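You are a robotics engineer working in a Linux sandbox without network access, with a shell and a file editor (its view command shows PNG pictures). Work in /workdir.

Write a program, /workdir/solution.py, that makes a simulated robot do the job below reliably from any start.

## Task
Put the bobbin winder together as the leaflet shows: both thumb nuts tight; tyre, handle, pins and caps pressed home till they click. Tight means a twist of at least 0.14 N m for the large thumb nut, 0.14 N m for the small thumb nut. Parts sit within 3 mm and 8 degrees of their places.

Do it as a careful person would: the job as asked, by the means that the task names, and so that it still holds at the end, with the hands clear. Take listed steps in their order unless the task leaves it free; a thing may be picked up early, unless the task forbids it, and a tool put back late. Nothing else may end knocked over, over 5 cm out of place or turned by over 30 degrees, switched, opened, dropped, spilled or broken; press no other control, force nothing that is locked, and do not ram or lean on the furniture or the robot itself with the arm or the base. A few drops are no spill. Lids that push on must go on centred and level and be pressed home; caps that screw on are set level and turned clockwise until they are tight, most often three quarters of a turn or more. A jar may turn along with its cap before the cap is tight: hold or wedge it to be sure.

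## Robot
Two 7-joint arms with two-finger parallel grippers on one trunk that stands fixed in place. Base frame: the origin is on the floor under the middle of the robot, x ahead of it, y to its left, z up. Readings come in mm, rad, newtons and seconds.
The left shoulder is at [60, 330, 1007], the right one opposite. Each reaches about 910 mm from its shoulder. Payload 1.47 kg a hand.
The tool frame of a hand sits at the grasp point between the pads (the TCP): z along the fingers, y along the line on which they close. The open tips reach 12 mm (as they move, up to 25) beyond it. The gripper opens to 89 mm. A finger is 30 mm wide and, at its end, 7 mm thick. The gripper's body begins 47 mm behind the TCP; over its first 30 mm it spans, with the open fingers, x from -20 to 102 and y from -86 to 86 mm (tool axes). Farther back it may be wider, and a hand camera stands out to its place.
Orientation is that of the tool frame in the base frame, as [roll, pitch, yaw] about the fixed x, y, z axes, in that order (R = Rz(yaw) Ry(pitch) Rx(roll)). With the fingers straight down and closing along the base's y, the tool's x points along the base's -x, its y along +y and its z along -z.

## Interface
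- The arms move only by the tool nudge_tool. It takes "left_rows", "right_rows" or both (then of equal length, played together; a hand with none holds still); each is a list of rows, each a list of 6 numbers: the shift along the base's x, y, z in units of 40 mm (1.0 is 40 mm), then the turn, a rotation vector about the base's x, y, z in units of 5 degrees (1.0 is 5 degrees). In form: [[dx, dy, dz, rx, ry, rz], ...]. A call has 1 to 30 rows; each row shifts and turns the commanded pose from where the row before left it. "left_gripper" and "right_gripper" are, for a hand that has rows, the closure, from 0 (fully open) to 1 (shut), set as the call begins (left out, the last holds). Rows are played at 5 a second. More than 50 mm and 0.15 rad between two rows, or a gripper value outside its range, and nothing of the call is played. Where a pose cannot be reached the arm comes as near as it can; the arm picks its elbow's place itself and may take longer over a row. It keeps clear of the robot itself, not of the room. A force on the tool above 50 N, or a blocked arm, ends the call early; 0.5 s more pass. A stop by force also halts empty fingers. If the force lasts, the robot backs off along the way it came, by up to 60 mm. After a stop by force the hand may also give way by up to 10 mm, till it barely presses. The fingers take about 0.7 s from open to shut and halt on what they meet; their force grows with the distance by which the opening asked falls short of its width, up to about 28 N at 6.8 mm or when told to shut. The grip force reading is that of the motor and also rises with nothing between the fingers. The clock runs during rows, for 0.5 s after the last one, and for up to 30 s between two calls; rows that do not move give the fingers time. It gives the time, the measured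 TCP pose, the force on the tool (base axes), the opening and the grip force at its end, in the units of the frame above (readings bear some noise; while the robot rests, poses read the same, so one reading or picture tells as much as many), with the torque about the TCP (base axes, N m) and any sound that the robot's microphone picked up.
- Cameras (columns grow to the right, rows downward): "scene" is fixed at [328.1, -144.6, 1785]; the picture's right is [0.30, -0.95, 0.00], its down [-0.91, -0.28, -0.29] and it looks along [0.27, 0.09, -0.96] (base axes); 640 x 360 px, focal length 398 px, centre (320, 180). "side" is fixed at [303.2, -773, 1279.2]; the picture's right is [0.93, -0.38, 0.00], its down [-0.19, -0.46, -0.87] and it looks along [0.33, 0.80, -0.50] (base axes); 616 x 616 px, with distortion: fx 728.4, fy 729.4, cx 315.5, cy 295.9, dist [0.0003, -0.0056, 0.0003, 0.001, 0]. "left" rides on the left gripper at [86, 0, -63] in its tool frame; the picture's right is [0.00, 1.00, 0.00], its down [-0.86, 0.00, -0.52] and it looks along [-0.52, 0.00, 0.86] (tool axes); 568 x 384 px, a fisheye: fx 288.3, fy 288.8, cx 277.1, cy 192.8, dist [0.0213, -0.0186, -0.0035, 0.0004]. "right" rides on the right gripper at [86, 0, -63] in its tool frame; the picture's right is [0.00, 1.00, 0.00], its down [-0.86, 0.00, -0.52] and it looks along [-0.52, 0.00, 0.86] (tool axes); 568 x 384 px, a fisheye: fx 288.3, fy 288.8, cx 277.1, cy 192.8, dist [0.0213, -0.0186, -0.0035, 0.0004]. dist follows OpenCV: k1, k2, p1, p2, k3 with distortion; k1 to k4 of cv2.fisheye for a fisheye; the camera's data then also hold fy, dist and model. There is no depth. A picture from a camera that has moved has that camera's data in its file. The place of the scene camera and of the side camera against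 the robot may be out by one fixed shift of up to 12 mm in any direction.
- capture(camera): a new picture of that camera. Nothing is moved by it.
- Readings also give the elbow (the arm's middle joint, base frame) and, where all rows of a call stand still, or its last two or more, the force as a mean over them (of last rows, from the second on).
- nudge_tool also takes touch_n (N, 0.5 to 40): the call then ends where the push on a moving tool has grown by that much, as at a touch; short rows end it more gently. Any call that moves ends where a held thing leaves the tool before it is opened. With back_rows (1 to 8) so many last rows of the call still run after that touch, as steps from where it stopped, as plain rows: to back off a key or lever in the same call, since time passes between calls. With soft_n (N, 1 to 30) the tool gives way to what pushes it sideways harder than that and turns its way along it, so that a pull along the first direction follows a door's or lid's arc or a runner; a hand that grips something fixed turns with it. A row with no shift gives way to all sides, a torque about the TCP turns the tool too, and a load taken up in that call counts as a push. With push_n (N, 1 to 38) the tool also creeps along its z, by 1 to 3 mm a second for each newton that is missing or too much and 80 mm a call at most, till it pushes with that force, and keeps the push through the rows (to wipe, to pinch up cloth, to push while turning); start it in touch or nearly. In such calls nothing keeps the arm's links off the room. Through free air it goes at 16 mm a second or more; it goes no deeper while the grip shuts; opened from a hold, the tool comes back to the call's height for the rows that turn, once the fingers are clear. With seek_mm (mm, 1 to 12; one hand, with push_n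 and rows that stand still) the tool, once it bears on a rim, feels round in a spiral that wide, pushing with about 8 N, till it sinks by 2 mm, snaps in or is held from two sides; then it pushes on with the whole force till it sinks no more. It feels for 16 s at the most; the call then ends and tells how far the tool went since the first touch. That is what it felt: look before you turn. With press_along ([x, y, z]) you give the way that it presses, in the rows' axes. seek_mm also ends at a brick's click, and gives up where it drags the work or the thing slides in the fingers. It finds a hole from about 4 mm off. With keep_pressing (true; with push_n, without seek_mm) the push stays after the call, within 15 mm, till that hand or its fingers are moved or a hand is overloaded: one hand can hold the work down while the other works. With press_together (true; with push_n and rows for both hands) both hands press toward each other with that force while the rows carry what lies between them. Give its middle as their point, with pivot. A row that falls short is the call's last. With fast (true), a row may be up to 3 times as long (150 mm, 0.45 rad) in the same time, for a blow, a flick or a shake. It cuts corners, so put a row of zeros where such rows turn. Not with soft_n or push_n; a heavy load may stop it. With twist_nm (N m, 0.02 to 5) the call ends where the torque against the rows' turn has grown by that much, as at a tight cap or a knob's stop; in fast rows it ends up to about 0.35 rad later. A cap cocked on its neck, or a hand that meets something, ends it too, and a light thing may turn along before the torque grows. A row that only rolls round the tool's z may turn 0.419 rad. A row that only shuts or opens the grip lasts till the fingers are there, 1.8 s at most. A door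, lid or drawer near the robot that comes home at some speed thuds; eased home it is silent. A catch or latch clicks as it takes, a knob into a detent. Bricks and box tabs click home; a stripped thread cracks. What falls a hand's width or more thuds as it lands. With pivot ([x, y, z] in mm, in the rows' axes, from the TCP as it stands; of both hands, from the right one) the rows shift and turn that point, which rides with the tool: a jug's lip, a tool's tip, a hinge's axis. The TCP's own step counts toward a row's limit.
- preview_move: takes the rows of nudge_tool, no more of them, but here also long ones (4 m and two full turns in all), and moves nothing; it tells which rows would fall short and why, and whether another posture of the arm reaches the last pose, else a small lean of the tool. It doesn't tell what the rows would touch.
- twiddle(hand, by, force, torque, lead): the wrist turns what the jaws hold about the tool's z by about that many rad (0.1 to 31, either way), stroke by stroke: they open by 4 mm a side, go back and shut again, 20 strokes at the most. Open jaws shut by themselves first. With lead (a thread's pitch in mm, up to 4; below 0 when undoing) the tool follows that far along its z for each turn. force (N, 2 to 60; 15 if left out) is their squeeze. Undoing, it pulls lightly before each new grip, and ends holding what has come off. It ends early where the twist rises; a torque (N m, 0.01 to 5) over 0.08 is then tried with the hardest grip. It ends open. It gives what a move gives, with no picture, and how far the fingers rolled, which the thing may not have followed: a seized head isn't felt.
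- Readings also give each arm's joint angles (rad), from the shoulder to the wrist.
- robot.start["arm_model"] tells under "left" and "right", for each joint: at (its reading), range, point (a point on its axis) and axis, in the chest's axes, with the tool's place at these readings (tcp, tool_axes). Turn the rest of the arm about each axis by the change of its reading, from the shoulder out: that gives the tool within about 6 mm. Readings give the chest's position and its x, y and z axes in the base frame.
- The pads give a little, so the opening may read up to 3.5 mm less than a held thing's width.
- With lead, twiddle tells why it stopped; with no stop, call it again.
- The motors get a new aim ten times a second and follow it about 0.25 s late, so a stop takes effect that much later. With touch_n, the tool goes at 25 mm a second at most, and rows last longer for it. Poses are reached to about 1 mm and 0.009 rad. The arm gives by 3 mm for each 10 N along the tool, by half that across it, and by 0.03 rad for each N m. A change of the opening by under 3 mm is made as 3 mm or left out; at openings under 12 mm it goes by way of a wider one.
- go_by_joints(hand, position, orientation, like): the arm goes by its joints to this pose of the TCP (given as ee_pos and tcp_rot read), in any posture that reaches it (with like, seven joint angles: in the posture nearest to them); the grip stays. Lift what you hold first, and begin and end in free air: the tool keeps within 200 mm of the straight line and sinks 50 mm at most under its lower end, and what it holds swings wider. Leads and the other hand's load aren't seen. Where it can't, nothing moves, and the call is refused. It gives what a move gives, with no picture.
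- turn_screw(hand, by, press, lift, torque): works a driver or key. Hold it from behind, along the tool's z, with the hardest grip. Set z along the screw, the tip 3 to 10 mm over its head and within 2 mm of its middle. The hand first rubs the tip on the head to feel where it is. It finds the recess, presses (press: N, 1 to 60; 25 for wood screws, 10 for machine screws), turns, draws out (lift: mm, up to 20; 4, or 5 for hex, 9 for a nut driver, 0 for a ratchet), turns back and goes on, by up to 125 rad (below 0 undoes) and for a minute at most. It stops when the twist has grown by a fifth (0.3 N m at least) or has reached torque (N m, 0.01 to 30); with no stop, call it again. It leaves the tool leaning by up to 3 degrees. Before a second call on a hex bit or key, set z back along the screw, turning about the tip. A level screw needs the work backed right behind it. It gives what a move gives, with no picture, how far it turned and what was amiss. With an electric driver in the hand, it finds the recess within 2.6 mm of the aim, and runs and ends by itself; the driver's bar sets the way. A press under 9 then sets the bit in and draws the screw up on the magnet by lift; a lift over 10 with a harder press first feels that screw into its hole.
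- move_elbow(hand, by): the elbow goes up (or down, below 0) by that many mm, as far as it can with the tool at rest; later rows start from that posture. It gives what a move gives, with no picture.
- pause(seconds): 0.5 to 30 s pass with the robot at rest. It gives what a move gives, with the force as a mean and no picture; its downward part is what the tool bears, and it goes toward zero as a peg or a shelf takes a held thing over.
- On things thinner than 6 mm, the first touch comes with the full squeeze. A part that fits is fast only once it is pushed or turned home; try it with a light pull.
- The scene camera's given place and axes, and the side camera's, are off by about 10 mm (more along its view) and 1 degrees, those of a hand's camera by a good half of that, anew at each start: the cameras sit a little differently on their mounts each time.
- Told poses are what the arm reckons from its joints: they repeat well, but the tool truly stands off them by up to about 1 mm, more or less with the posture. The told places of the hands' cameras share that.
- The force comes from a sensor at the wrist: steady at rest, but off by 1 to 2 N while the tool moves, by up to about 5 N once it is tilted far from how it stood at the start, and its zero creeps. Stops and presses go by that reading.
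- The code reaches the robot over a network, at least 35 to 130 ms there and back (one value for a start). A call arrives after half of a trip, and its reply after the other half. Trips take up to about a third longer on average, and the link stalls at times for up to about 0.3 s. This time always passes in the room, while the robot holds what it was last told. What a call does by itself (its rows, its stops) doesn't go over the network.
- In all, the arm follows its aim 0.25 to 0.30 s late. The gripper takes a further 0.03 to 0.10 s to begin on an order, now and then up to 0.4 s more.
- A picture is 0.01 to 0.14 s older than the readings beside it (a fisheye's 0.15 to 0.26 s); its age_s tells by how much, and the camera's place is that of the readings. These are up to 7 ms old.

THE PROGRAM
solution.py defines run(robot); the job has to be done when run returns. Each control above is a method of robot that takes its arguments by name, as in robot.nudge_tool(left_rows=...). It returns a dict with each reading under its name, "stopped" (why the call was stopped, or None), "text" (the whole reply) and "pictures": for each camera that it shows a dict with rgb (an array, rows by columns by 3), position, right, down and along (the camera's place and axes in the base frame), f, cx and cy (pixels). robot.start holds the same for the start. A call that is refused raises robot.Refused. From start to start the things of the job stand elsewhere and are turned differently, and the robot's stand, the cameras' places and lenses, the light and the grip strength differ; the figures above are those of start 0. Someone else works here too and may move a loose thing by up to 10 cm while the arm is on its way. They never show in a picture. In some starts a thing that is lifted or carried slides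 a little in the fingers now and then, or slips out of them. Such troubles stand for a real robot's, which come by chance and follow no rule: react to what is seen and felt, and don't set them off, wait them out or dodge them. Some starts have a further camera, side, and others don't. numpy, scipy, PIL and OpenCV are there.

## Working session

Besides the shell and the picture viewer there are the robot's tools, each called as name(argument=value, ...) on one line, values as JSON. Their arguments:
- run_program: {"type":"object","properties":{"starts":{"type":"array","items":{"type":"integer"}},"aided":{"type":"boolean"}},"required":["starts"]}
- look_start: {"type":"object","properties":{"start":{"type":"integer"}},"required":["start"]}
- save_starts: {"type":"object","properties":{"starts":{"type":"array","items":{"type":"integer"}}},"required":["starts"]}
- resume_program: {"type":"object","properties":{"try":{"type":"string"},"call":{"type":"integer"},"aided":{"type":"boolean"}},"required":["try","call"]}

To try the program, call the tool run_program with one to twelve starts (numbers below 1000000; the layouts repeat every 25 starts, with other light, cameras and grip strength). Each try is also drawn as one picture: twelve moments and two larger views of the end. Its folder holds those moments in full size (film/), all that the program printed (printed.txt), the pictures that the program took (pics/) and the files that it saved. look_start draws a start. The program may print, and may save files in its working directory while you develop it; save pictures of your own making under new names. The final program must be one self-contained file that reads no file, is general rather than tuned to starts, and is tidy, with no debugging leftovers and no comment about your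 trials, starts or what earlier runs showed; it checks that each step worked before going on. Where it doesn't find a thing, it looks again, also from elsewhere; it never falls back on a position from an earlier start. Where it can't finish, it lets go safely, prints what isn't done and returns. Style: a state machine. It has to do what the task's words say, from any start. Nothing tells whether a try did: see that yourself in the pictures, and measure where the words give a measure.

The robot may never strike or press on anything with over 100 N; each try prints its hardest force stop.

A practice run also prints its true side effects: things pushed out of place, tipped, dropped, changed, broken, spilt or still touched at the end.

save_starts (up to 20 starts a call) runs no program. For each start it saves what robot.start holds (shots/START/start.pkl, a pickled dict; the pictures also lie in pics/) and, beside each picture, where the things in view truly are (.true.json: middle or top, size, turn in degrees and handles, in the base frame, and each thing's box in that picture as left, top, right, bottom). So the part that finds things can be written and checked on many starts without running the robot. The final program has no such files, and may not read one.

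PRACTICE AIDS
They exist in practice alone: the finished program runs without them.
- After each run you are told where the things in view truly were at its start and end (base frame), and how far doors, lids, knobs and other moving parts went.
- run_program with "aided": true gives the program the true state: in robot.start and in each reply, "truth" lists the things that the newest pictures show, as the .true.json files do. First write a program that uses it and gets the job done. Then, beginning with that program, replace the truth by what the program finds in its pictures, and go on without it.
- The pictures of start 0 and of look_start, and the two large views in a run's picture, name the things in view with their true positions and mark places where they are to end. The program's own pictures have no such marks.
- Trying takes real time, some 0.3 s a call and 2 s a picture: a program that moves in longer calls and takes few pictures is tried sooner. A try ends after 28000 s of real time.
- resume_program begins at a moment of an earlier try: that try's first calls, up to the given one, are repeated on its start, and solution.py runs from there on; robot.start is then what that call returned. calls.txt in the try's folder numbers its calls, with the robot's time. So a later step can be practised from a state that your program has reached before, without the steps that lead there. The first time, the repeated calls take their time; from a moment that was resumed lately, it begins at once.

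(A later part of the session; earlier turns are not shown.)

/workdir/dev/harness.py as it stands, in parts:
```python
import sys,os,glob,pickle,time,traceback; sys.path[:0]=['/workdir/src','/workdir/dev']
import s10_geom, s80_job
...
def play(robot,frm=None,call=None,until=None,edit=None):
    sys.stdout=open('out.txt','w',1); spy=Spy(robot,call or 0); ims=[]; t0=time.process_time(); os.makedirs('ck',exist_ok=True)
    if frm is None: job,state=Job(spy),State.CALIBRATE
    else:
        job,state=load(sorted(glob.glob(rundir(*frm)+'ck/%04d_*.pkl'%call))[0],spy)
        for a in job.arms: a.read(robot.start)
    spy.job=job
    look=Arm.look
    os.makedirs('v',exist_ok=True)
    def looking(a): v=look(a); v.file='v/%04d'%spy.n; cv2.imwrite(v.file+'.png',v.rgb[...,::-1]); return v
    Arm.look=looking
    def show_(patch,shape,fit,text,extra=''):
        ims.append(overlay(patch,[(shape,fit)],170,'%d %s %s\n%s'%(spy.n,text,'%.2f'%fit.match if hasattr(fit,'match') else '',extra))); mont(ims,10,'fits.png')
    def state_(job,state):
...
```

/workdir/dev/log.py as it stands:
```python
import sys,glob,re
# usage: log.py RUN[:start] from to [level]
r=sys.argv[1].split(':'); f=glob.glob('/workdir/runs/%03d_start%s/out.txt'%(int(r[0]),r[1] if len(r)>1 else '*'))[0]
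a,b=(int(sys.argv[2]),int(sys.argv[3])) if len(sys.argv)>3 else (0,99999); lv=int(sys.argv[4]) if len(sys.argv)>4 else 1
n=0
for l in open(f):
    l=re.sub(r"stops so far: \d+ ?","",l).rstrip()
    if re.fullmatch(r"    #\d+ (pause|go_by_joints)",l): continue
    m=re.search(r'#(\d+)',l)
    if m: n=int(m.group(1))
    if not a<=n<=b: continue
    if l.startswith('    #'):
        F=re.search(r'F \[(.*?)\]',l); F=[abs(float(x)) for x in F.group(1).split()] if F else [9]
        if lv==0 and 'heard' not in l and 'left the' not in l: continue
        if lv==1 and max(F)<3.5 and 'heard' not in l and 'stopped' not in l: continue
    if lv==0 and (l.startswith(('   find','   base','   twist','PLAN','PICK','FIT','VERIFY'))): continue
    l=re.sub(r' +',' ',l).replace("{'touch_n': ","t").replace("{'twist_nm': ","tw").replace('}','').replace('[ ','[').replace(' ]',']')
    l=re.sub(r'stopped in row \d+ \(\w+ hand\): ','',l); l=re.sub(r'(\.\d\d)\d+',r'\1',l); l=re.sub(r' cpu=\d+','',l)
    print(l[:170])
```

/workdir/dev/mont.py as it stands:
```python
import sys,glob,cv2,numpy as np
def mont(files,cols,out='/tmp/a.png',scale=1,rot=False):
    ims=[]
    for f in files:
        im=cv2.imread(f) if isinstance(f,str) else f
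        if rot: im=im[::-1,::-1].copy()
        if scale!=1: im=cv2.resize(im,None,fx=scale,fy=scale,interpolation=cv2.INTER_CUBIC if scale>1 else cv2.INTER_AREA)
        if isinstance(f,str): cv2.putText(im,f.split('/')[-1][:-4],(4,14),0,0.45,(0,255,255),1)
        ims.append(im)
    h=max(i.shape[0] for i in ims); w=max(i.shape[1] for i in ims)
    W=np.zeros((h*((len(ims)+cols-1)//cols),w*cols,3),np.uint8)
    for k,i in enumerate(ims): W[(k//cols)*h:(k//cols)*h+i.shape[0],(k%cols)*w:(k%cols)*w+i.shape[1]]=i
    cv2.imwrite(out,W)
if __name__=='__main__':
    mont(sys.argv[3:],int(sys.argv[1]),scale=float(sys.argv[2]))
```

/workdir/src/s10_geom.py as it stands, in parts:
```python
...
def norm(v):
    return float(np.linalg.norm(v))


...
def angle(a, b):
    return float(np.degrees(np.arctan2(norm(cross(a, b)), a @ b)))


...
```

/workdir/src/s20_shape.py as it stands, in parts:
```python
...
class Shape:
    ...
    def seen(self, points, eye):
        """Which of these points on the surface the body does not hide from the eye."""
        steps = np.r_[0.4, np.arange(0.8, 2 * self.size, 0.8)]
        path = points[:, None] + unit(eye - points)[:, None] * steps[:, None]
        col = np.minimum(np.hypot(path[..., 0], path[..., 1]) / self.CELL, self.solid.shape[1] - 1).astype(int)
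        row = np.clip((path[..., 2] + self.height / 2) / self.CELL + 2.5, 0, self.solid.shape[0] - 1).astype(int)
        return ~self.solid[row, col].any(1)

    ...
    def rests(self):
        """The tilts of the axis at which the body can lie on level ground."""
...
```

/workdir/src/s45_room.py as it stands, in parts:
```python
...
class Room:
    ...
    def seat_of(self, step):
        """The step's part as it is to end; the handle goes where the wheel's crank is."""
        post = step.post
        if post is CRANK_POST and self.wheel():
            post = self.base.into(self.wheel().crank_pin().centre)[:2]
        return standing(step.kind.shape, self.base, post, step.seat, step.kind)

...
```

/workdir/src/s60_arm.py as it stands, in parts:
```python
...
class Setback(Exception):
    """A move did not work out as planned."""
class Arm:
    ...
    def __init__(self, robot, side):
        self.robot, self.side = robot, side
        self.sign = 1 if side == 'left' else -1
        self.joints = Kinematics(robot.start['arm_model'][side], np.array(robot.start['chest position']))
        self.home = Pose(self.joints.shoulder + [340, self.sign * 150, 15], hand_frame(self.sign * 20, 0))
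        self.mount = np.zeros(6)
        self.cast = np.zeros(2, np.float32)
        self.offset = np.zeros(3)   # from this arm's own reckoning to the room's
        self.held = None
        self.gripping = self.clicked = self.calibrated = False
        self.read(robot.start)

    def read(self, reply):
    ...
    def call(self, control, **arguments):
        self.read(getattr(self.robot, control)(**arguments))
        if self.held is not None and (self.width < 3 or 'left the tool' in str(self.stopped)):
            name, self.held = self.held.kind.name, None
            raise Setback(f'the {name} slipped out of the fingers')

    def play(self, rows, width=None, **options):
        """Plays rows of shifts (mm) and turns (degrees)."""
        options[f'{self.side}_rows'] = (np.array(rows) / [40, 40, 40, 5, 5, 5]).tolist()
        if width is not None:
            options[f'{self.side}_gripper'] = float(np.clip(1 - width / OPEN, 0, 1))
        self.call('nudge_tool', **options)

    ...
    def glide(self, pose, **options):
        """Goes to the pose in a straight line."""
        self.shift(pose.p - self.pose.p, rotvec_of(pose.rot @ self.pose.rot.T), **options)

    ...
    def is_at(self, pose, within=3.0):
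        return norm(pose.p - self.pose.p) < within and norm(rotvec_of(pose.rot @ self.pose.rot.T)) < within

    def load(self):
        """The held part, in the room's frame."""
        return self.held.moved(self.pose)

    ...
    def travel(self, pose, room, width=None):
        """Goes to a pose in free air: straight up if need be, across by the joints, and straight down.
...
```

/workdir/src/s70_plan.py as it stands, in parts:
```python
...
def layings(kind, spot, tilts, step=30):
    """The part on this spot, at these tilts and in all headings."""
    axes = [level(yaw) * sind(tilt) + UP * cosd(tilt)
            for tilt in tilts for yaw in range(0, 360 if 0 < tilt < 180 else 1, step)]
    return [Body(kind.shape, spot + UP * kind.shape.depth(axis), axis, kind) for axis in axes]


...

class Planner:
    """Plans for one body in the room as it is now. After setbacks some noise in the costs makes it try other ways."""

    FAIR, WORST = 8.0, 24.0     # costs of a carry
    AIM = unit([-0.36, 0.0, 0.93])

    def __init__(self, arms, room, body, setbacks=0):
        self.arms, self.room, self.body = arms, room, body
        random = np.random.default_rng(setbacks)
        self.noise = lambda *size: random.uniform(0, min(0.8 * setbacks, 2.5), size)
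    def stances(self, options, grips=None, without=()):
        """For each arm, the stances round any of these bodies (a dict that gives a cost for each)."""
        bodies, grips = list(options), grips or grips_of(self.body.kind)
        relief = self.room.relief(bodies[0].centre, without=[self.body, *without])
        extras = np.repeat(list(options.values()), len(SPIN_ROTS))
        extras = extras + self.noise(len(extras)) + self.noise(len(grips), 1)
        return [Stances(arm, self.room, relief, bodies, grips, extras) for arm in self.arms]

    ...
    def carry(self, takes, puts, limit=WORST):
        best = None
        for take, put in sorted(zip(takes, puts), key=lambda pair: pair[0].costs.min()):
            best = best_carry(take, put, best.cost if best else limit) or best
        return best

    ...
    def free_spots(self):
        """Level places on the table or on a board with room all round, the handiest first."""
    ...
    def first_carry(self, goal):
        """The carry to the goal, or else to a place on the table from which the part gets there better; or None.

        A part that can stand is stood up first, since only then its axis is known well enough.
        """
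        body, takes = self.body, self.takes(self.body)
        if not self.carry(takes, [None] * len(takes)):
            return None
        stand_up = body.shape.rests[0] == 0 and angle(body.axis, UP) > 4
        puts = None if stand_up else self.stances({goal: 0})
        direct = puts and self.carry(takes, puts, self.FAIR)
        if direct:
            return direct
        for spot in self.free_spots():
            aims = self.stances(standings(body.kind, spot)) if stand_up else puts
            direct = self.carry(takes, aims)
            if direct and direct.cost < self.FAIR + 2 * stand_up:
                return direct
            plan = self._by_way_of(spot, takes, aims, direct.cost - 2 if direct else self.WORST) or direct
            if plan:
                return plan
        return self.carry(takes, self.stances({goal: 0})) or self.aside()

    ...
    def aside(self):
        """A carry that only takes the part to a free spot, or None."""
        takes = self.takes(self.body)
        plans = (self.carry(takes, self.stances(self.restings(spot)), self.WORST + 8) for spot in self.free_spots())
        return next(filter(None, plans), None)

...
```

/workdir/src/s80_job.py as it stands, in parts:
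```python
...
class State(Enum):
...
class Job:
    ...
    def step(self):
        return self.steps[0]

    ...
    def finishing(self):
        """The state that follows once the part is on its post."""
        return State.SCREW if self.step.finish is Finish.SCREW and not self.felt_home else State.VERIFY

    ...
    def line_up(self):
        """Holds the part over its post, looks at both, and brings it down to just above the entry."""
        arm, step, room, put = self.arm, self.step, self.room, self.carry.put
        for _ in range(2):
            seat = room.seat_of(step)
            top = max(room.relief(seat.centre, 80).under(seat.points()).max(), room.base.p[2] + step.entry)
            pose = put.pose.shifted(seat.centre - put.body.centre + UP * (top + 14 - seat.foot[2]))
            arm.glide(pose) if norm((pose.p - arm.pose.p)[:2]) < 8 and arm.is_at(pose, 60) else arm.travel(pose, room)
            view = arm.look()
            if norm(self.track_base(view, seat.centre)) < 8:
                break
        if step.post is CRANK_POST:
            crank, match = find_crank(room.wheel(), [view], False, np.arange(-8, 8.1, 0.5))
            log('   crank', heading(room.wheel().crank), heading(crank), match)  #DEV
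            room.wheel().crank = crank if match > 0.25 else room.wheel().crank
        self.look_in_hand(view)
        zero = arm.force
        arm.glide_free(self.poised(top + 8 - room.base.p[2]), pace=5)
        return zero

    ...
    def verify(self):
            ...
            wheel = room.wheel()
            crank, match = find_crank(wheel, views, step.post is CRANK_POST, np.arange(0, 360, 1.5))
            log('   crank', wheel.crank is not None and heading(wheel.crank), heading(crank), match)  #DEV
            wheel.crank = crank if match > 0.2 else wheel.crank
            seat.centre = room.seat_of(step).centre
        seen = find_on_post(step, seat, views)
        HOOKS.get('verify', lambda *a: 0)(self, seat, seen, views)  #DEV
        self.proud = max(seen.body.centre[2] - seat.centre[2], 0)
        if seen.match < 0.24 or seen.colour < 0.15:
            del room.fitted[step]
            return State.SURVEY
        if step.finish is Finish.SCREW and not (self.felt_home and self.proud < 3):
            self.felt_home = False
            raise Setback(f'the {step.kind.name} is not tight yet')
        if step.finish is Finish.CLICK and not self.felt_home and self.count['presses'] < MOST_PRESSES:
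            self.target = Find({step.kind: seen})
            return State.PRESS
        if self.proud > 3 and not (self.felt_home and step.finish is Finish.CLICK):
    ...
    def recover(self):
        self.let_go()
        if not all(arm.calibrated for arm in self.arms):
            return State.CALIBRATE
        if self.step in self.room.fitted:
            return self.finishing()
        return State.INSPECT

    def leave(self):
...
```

```bash
cd /workdir; pkill -f p3.py; python - <<'EOF'
p='src/s70_plan.py'; s=open(p).read()
old='''        stand_up = body.shape.rests[0] == 0 and angle(body.axis, UP) > 4
'''
new='''        if angle(body.axis, UP) > 135:
            plans = (self.carry(takes, self.stances(topplings(body.kind, spot))) for spot in self.free_spots())
            return next(filter(None, plans), None) or self.aside()
        stand_up = body.shape.rests[0] == 0 and angle(body.axis, UP) > 4
'''
assert old in s; s=s.replace(old,new)
old='''class Planner:
'''
new='''def topplings(kind, spot):
    """Poses on or just over this spot from which an overturned part comes to lie on its side, each with a cost."""
    side = min(kind.shape.rests, key=lambda tilt: abs(tilt - 90))
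    return {replace(body, centre=body.centre + UP * drop): short / 5 + drop / 2 for short in (0, 5, 10)
            for body in layings(kind, spot, [side + short], 45) for drop in (0, 2.5, 5)}


class Planner:
'''
assert old in s; s=s.replace(old,new); open(p,'w').write(s)
EOF
cd dev; (timeout 550 python p3.py nut,handle 180 3 0 v > /tmp/a.txt 2>&1 &) ; timeout 550 python p3.py cap,guide 180 3 1 v > /tmp/b.txt 2>&1; sleep 20; cat /tmp/a.txt /tmp/b.txt | cut -c1-150
```

```text
      right lean 60 to   83 ytilt   0 cam top open 34 c 3.6 | lean 20 to  105 ytilt  -0 cam low open 34 c 2.3 [605.   0. 754.]
      left lean 45 to  -14 ytilt  -0 cam top open 34 c 1.7 | lean 21 to  -60 ytilt   0 cam low open 34 c 3.4 [605.   0. 750.]
      right lean  5 to   -9 ytilt   0 cam top open 34 c 0.0 | lean  5 to   -2 ytilt   0 cam top open 34 c 0.0 [ 736. -120.  799.]
large thumb nut k10 [ 616. -473.] 180>100(c9 g3 2s) 90>24(c6 g1 1s) 0>0(c0 g0 1s)
      right lean 60 to    2 ytilt   0 cam top open 34 c 3.3 | lean 20 to  106 ytilt  -0 cam low open 34 c 2.3 [605. -10. 754.]
      left lean 45 to  -13 ytilt  -0 cam top open 34 c 1.7 | lean 21 to  -59 ytilt   0 cam low open 34 c 3.4 [605. -10. 750.]
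      right lean 10 to   -0 ytilt   0 cam top open 34 c 0.1 | lean 10 to    2 ytilt   0 cam top open 34 c 0.1 [737. -70. 799.]
large thumb nut k7 [ 791. -458.] 180>100(c9 g3 2s) 90>24(c6 g1 1s) 0>0(c1 g0 1s)
      right lean 60 to   74 ytilt   0 cam top open 34 c 3.5 | lean 20 to -121 ytilt  -0 cam low open 34 c 2.3 [607. -20. 755.]
      right lean 35 to   62 ytilt   0 cam low open 34 c 1.1 | lean 31 to  -30 ytilt   0 cam top open 34 c 3.8 [607. -20. 751.]
      right lean 10 to    0 ytilt   0 cam top open 34 c 0.1 | lean 10 to    2 ytilt   0 cam top open 34 c 0.1 [737. -70. 799.]
large thumb nut k6 [ 764. -302.] 180>100(c9 g3 2s) 90>24(c6 g1 1s) 0>0(c1 g0 1s)
      right lean 30 to   86 ytilt   0 cam low open 26 c 1.2 | lean 57 to    8 ytilt   0 cam top open 26 c 5.3 [605.  90. 753.]
      left lean 38 to -113 ytilt   0 cam low open 26 c 1.2 | lean 50 to    1 ytilt   0 cam top open 26 c 2.0 [605.  90. 759.]
      left lean 20 to    1 ytilt   0 cam top open 26 c 0.3 | lean 20 to  -41 ytilt   0 cam top open 26 c 0.5 [737.  -3. 799.]
crank handle    k0 [703. -91.] 180>93(c8 g1 3s) 88>0(c4 g1 1s) 0>0(c1 g0 1s)
      left lean 30 to -107 ytilt   0 cam low open 26 c 1.2 | lean 57 to  -13 ytilt   0 cam top open 26 c 5.4 [605. -10. 753.]
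      right lean 43 to  106 ytilt  -0 cam top open 26 c 2.2 | lean 45 to  -92 ytilt   0 cam low open 26 c 1.7 [605. -10. 759.]
      right lean 10 to  180 ytilt   0 cam low open 26 c 0.1 | lean 10 to   57 ytilt   0 cam low open 26 c 0.1 [ 737. -103.  798.]
crank handle    k4 [685. 341.] 180>93(c8 g1 2s) 88>0(c5 g1 2s) 0>0(c0 g0 1s)
      right lean 30 to   36 ytilt   0 cam low open 26 c 1.2 | lean 57 to    8 ytilt   0 cam top open 26 c 5.3 [605.  90. 753.]
      left lean 38 to -113 ytilt   0 cam low open 26 c 1.2 | lean 50 to    1 ytilt   0 cam top open 26 c 2.0 [605.  90. 759.]
      left lean 20 to    1 ytilt   0 cam top open 26 c 0.3 | lean 20 to  -41 ytilt   0 cam top open 26 c 0.5 [737.  -3. 799.]
crank handle    k0 [644. 154.] 180>93(c8 g1 3s) 88>0(c4 g1 1s) 0>0(c1 g0 1s)
      right lean 60 to    3 ytilt   0 cam top open 30 c 3.3 | lean 20 to -128 ytilt  -0 cam low open 30 c 2.3 [556.  41. 753.]
      left lean 10 to  121 ytilt   0 cam low open 30 c 0.1 | lean 56 to   31 ytilt   0 cam top open 30 c 5.8 [556.  41. 750.]
      left lean  0 to   30 ytilt   0 cam top open 30 c 0.0 | lean  0 to   21 ytilt   0 cam top open 30 c 0.0 [655.  99. 797.]
small thumb nut k8 [605. -57.] 180>100(c9 g4 3s) 90>24(c7 g1 1s) 0>0(c0 g0 1s)
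      left lean 60 to    0 ytilt  -0 cam top open 30 c 3.3 | lean 20 to -105 ytilt  -0 cam low open 30 c 2.3 [605. -10. 752.]
      right lean 55 to   15 ytilt  -0 cam top open 30 c 2.5 | lean 11 to  150 ytilt   0 cam low open 30 c 3.1 [605. -10. 749.]
      left lean  5 to    2 ytilt   0 cam top open 30 c 0.0 | lean  5 to   -6 ytilt   0 cam top open 30 c 0.0 [705.  48. 796.]
small thumb nut k7 [603. 101.] 180>100(c9 g4 2s) 90>24(c7 g1 1s) 0>0(c0 g0 1s)
      right lean 60 to   69 ytilt   0 cam top open 30 c 3.5 | lean 20 to  -77 ytilt  -0 cam low open 30 c 2.4 [605. -10. 753.]
      right lean 10 to  106 ytilt   0 cam low open 30 c 0.1 | lean 56 to  -31 ytilt   0 cam top open 30 c 5.8 [605. -10. 750.]
      left lean  5 to    2 ytilt   0 cam top open 30 c 0.0 | lean  5 to   -6 ytilt   0 cam top open 30 c 0.0 [705.  48. 797.]
small thumb nut k4 [ 782. -244.] 180>100(c10 g4 3s) 90>24(c7 g1 1s) 0>0(c0 g0 1s)
      left lean 50 to   -2 ytilt   0 cam top open 22 c 2.0 | lean 35 to   78 ytilt  -0 cam low open 22 c 2.1 [605.  -9. 750.]
      left lean  0 to  -13 ytilt  -0 cam low open 22 c 0.0 | lean  0 to  152 ytilt  -0 cam low open 22 c 0.0 [605.  -9. 748.]
      right lean 55 to   -0 ytilt  -0 cam top open 22 c 2.9 | lean 35 to  -35 ytilt   0 cam low open 22 c 2.0 [777.  31. 783.]
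thread guide    k5 [630. -78.] 180>95(c5 g1 3s) 90>90(c0 g0 2s) 90>0(c8 g3 1s)
      left lean 50 to    4 ytilt  -0 cam top open 22 c 2.0 | lean 35 to   78 ytilt  -0 cam low open 22 c 2.1 [607. -10. 750.]
      left lean  0 to  -13 ytilt  -0 cam low open 22 c 0.0 | lean  0 to  152 ytilt  -0 cam low open 22 c 0.0 [607. -10. 748.]
      right lean 55 to   -0 ytilt  -0 cam top open 22 c 2.9 | lean 35 to  -35 ytilt   0 cam low open 22 c 2.0 [777.  30. 783.]
thread guide    k6 [662.  34.] 180>95(c5 g1 3s) 90>90(c0 g0 2s) 90>0(c8 g3 1s)
      left lean 50 to   -0 ytilt  -0 cam top open 22 c 2.0 | lean 35 to   81 ytilt  -0 cam low open 22 c 2.1 [605. -60. 749.]
      left lean  0 to   -9 ytilt  -0 cam low open 22 c 0.0 | lean  0 to  155 ytilt  -0 cam low open 22 c 0.0 [605. -60. 747.]
      right lean 60 to    4 ytilt  -0 cam top open 22 c 3.3 | lean 30 to   22 ytilt   0 cam low open 22 c 0.9 [777. -20. 782.]
thread guide    k10 [ 627. -102.] 180>95(c5 g1 2s) 90>90(c0 g0 2s) 90>0(c8 g4 1s)
      right lean 60 to    1 ytilt  -0 cam top open 24 c 2.9 | lean 20 to  -84 ytilt  -0 cam low open 24 c 3.6 [607.  91. 752.]
      left lean 10 to  159 ytilt   0 cam low open 24 c 0.1 | lean 54 to  -12 ytilt  -3 cam top open 24 c 5.4 [607.  91. 752.]
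      left lean 10 to    1 ytilt   0 cam top open 24 c 0.5 | lean 10 to  -11 ytilt   0 cam top open 24 c 0.1 [738.  91. 810.]
bobbin cap      k9 [ 660. -176.] 180>100(c8 g2 3s) 90>26(c8 g2 1s) 0>0(c1 g1 1s)
      right lean 60 to    2 ytilt   0 cam top open 24 c 2.9 | lean 20 to  -84 ytilt  -0 cam low open 24 c 3.6 [605.  90. 752.]
      left lean 10 to  159 ytilt   0 cam low open 24 c 0.1 | lean 54 to  -12 ytilt  -3 cam top open 24 c 5.4 [605.  90. 752.]
      left lean 10 to    1 ytilt   0 cam top open 24 c 0.5 | lean 10 to  -11 ytilt   0 cam top open 24 c 0.1 [737.  90. 809.]
bobbin cap      k0 [620.  76.] 180>100(c8 g2 2s) 90>26(c8 g2 1s) 0>0(c1 g1 1s)
      left lean 60 to    3 ytilt   0 cam top open 24 c 2.9 | lean 20 to  115 ytilt  -0 cam low open 24 c 3.6 [607.  91. 752.]
      left lean 55 to  -67 ytilt  -0 cam top open 24 c 2.7 | lean  9 to  159 ytilt  -0 cam low open 24 c 3.1 [607.  91. 752.]
      left lean 10 to    1 ytilt   0 cam top open 24 c 0.5 | lean 10 to  -11 ytilt   0 cam top open 24 c 0.1 [738.  91. 810.]
bobbin cap      k9 [838. 293.] 180>100(c9 g3 2s) 90>26(c7 g1 1s) 0>0(c1 g1 1s)
      left lean 60 to    3 ytilt  -0 cam top open 34 c 3.3 | lean 20 to  115 ytilt  -0 cam low open 34 c 2.3 [607.  90. 755.]
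      left lean 30 to  -67 ytilt   0 cam low open 34 c 0.8 | lean 25 to  -22 ytilt   0 cam top open 34 c 3.5 [607.  90. 753.]
      left lean 10 to    1 ytilt   0 cam top open 34 c 0.5 | lean 10 to   -3 ytilt   0 cam top open 34 c 0.1 [767. 182. 833.]
spool cap       k11 [583. 513.] 180>100(c8 g3 2s) 90>35(c5 g1 1s) 0>0(c2 g1 1s)
      left lean 60 to   -1 ytilt   0 cam top open 34 c 3.4 | lean 20 to  115 ytilt  -0 cam low open 34 c 2.3 [607.  90. 755.]
      left lean 30 to  -67 ytilt   0 cam low open 34 c 0.8 | lean 25 to  -22 ytilt   0 cam top open 34 c 3.5 [607.  90. 753.]
      left lean 10 to    1 ytilt   0 cam top open 34 c 0.5 | lean 10 to   -3 ytilt   0 cam top open 34 c 0.1 [767. 182. 833.]
spool cap       k3 [569. 201.] 180>100(c8 g3 2s) 90>35(c5 g1 1s) 0>0(c2 g1 1s)
      right lean 50 to  -54 ytilt   0 cam top open 34 c 2.2 | lean 30 to  -77 ytilt  -0 cam low open 34 c 4.0 [605. -10. 757.]
      right lean 30 to  106 ytilt  -0 cam top open 34 c 0.8 | lean 25 to  -76 ytilt  -0 cam low open 34 c 3.5 [605. -10. 753.]
      left lean 15 to    2 ytilt   0 cam top open 34 c 0.6 | lean 15 to   -3 ytilt   0 cam top open 34 c 0.3 [767.  82. 833.]
spool cap       k4 [ 824. -424.] 180>100(c10 g3 2s) 90>35(c5 g1 1s) 0>0(c2 g1 0s)
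```

```bash
cd /workdir; python - <<'EOF'
p='src/s60_arm.py'; s=open(p).read()
old='''            name, self.held = self.held.kind.name, None
            raise Setback(f'the {name} slipped out of the fingers')
'''
new='''            self.lost, self.held = self.load(), None
            raise Setback(f'the {self.lost.kind.name} slipped out of the fingers')
'''
assert old in s; s=s.replace(old,new)
old='''        self.held = None
        self.gripping = self.clicked'''
new='''        self.held = self.lost = None
        self.gripping = self.clicked'''
assert old in s; s=s.replace(old,new); open(p,'w').write(s)
p='src/s80_job.py'; s=open(p).read()
old='''        if self.step in self.room.fitted:
            return self.finishing()
        return State.INSPECT
'''
new='''        lost, self.arm.lost, seat = self.arm.lost, None, self.room.seat_of(self.step)
        if lost and lost.kind is seat.kind and norm((lost.centre - seat.centre)[:2]) < 12:
            self.room.fitted[self.step] = seat
            return State.VERIFY
        return self.finishing() if self.step in self.room.fitted else State.INSPECT
'''
assert old in s; s=s.replace(old,new)
old='''        if seen.match < 0.24 or seen.colour < 0.15:
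'''
new='''        if seen.match < 0.24 or seen.colour < 0.15 or seen.body.centre[2] < seat.centre[2] - 3:
'''
assert old in s; s=s.replace(old,new)
old='''            arm.glide(pose) if norm((pose.p - arm.pose.p)[:2]) < 8 and arm.is_at(pose, 60) else arm.travel(pose, room)
'''
new='''            if norm((pose.p - arm.pose.p)[:2]) < 8 and arm.is_at(pose, 60):
                arm.glide(pose)
            else:
                arm.travel(pose, room)
'''
assert old in s; s=s.replace(old,new)
open(p,'w').write(s)
EOF
sed -i 's/        for a in job.arms: a.read(robot.start)/        for a in job.arms: a.read(robot.start); vars(a).setdefault("lost",None)/' dev/harness.py
cat > solution.py <<'EOF'
import sys; sys.path.insert(0,'/workdir/dev')
from harness import *
def ed(job,state): job.count.clear()
def run(robot): play(robot,(24,0),1240,edit=ed,until=lambda j,s:j.step.kind is SPOOL_PIN)
EOF
grep -h "on post" runs/024_start*/out.txt | sed -E 's/.*\[\(([-0-9.]+), .*/\1/' | sort -n | tr '\n' ' '
```

```text
-1.0 -0.7 -0.7 -0.6 -0.6 -0.4 -0.4 -0.4 -0.3 -0.3 -0.3 -0.3 -0.2 -0.2 -0.1 -0.1 -0.0 -0.0 -0.0 -0.0 0.0 0.0 0.0 0.0 0.0 0.1 0.1 0.1 0.1 0.2 0.2 0.2 0.2 0.2 0.2 0.2 0.3 0.3 0.3 0.3 0.3 0.3 0.3 0.3 0.3 0.4 0.4 0.4 0.4 0.4 0.4 0.4 0.4 0.4 0.4 0.4 0.5 0.5 0.6 0.6 0.7 0.7 0.8 0.8 0.8 0.9 1.0 1.1 1.2 1.3 1.3 1.3 1.4 2.4 
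```

resume_program(try="runs/024_start0", call=1240)

```text
start 0: the program ran to its end; ended at 2032 s after 209 calls; force stops 0; side effects: none; picture: runs/025_start0/film.png
truly, at the start (base frame, mm): brass spacer middle [837.0, -165.0, 745.0], turned 104.0 degrees; brass spacer middle [639.0, -25.0, 745.0], turned 78.0 degrees; bobbin spindle middle [713.0, -350.0, 761.0], turned -34.0 degrees; brass bobbin middle [832.0, -23.0, 746.0], turned -97.0 degrees; drive wheel middle [619.0, -377.0, 753.0], turned -7.0 degrees; tension disc middle [607.0, 302.0, 758.0], turned -94.0 degrees; tension disc middle [611.0, 362.0, 758.0], turned -94.0 degrees; tension spring middle [532.0, 410.0, 746.0], turned -57.0 degrees; felt pad middle [683.0, 312.0, 758.0], turned -94.0 degrees; cotton spool middle [782.0, 376.0, 769.0], turned -94.0 degrees; rubber tyre middle [728.0, -62.0, 751.0], turned 151.0 degrees; bobbin cap middle [672.0, -160.0, 755.0], turned -90.0 degrees; large thumb nut middle [566.0, -35.0, 747.0], turned -174.0 degrees; crank handle middle [590.0, 64.0, 749.0], turned 62.0 degrees; small thumb nut middle [723.0, 452.0, 754.0], turned -116.0 degrees; spool pin middle [751.0, 336.0, 756.0], turned 168.0 degrees
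truly, at the end (base frame, mm): brass spacer middle [737.0, 90.0, 761.0], turned 123.0 degrees; brass spacer middle [737.0, 30.0, 761.0], turned -14.0 degrees; bobbin spindle middle [737.0, 91.0, 787.0], turned -13.0 degrees; brass bobbin middle [832.0, -23.0, 746.0], turned -97.0 degrees; drive wheel middle [737.0, 30.0, 779.0], turned -92.0 degrees; tension disc middle [705.0, 148.0, 773.0], turned 42.0 degrees; tension disc middle [705.0, 148.0, 768.0], turned -87.0 degrees; tension spring middle [705.0, 148.0, 782.0], turned -178.0 degrees; felt pad middle [682.0, 312.0, 758.0], turned -94.0 degrees; cotton spool middle [781.0, 376.0, 769.0], turned -94.0 degrees; rubber tyre middle [737.0, 91.0, 773.0], turned -127.0 degrees; bobbin cap middle [672.0, -160.0, 755.0], turned -90.0 degrees; large thumb nut middle [737.0, 30.0, 798.0], turned -3.0 degrees; crank handle middle [736.0, -3.0, 796.0], turned 112.0 degrees; small thumb nut middle [705.0, 148.0, 794.0], turned 40.0 degrees; spool pin middle [748.0, 330.0, 756.0], turned -117.0 degrees
```

```bash
cd /workdir; python dev/log.py 25 0 9999 1 | cut -c1-140 | head -70
```

```text
INSPECT #1240 small thumb nut t=0
 seen small thumb nut [607.9 89.4 747.1] moved [0.5 -0.1 -0.6] tilt 180 hd -84 m 0.49 c 0.53 small_thumb_nut:32 brass_bobbin:11
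PLAN #1251 small thumb nut t=1709
PICK #1251 small thumb nut t=1709
 carry 10.6 grip 5.0 [l l60 to1 y0 top o30 c3.3] [l l20 to115 y-0 low o30 c2.3]
 hover [-0.23 -0.21 0.] 0.51 36
SET_DOWN #1260 small thumb nut t=1724
 #1264 foot [-129.9 -6.5 -3.] F [-0.7 -0.5 0.4] w 21.2 t2.5 TOUCH
INSPECT #1266 small thumb nut t=1735
 seen small thumb nut [608.9 86.8 751.9] moved [1.6 -2.4 -1.1] tilt 90 hd 90 m 0.49 c 0.57 small_thumb_nut:28 brass_bobbin:12
PLAN #1278 small thumb nut t=1747
PICK #1278 small thumb nut t=1747
 carry 6.9 grip 1.1 [l l10 to-67 y0 low o30 c0.1] [l l56 to24 y0 top o30 c5.7]
 hover [-0.23 0.08 -0.05] 0.47 21
SET_DOWN #1288 small thumb nut t=1762
 #1292 foot [-133.2 0.4 -13.] F [-0.2 -0.7 0.5] w 22.0 t2.5 TOUCH
INSPECT #1294 small thumb nut t=1774
 seen small thumb nut [602.8 90.4 746.9] moved [-3.8 0.8 -0.8] tilt 0 hd 161 m 0.46 c 0.57 small_thumb_nut:22 brass_bobbin:10
PLAN #1308 small thumb nut t=1788
PICK #1308 small thumb nut t=1788
 carry 0.4 grip 0.4 [l l0 to5 y-0 top o30 c0.0] [l l0 to16 y0 top o30 c0.0]
 hover [-0.06 0.41 0.02] 0.44 18
FIT #1318 small thumb nut t=1802
 base 98 [737.18 90.37 757.2] 0.25
 held [0.06 -0.04 -0.06] 0.1 m 0.44 slid [-1.77 0.13 -1.57] 0.2 m 0.48
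 #1328 foot [-32.4 57.5 37.2] F [-0.3 -0.5 0.] w 21.5 t4 TOUCH
SCREW #1330 small thumb nut t=1814
 sweep 105.0 [l l0 to16 y0 top o30 c-6.8]
 base 94 [736.75 90.59 757.2] 0.32
 #1337 tcp [-31.7 58.1 64.5] F [3.6 -2.4 1.4] w 21.5 tw0.12
 #1342 tcp [-31.9 57.2 63.5] F [3.6 -1.7 1.] w 21.5 tw0.12
 #1357 tcp [-31.6 57.5 63.] F [1.8 -3.8 0.] w 22.0 tw0.12
 #1385 tcp [-31.5 58. 62.] F [4.2 -2.6 0.1] w 21.2 tw0.12
 #1390 tcp [-31.7 58.1 61.6] F [1.7 -3.8 0.1] w 21.2 tw0.12
 #1399 tcp [-31.4 58.2 60.] F [4.2 -3.8 0.1] w 21.5 tw0.12
 #1404 tcp [-32. 57.4 60.1] F [5.1 -4.6 0.2] w 22.0 tw0.12
 #1409 tcp [-31.6 57.6 59.4] F [4.9 -3. 0.] w 22.0 tw0.12
 #1413 tcp [-31.6 58.4 59.] F [6.5 -5.5 0.1] w 22.0 tw0.12
 #1422 tcp [-31.8 57.4 58.8] F [5.2 -2.2 0.] w 21.5 tw0.12
 #1427 tcp [-31.6 57.9 58.8] F [4.7 -4.1 0.] w 21.5 tw0.12
 #1431 tcp [-32.4 58.6 59.2] F [0.1 -1.7 0.1] w 21.2 tw0.12 the torque grew by the amount asked
 twist -0.08
 twist 0.10
 twist 0.13
 twist 0.15
 twist 0.17
 twist 0.20
 twist 0.20
 twist 0.19
 twist 0.26
VERIFY #1441 small thumb nut t=2024
 base 84 [737.17 89.09 757.2] 0.19
 on post [(0.0, 0, 0.43, 0.51), (0.0, 0, 0.43, 0.51)]
Fitted: small thumb nut
INSPECT #1449 spool pin t=2032
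END t=2032
```

```bash
cd /workdir; cat > solution.py <<'EOF'
import sys; sys.path.insert(0,'/workdir/dev')
from harness import play
def run(robot): play(robot)
EOF
df -h /workdir | tail -1; du -sh runs
```

```text
/dev/vda        252G  3.8G   78G   5% /
2.1G	runs
```

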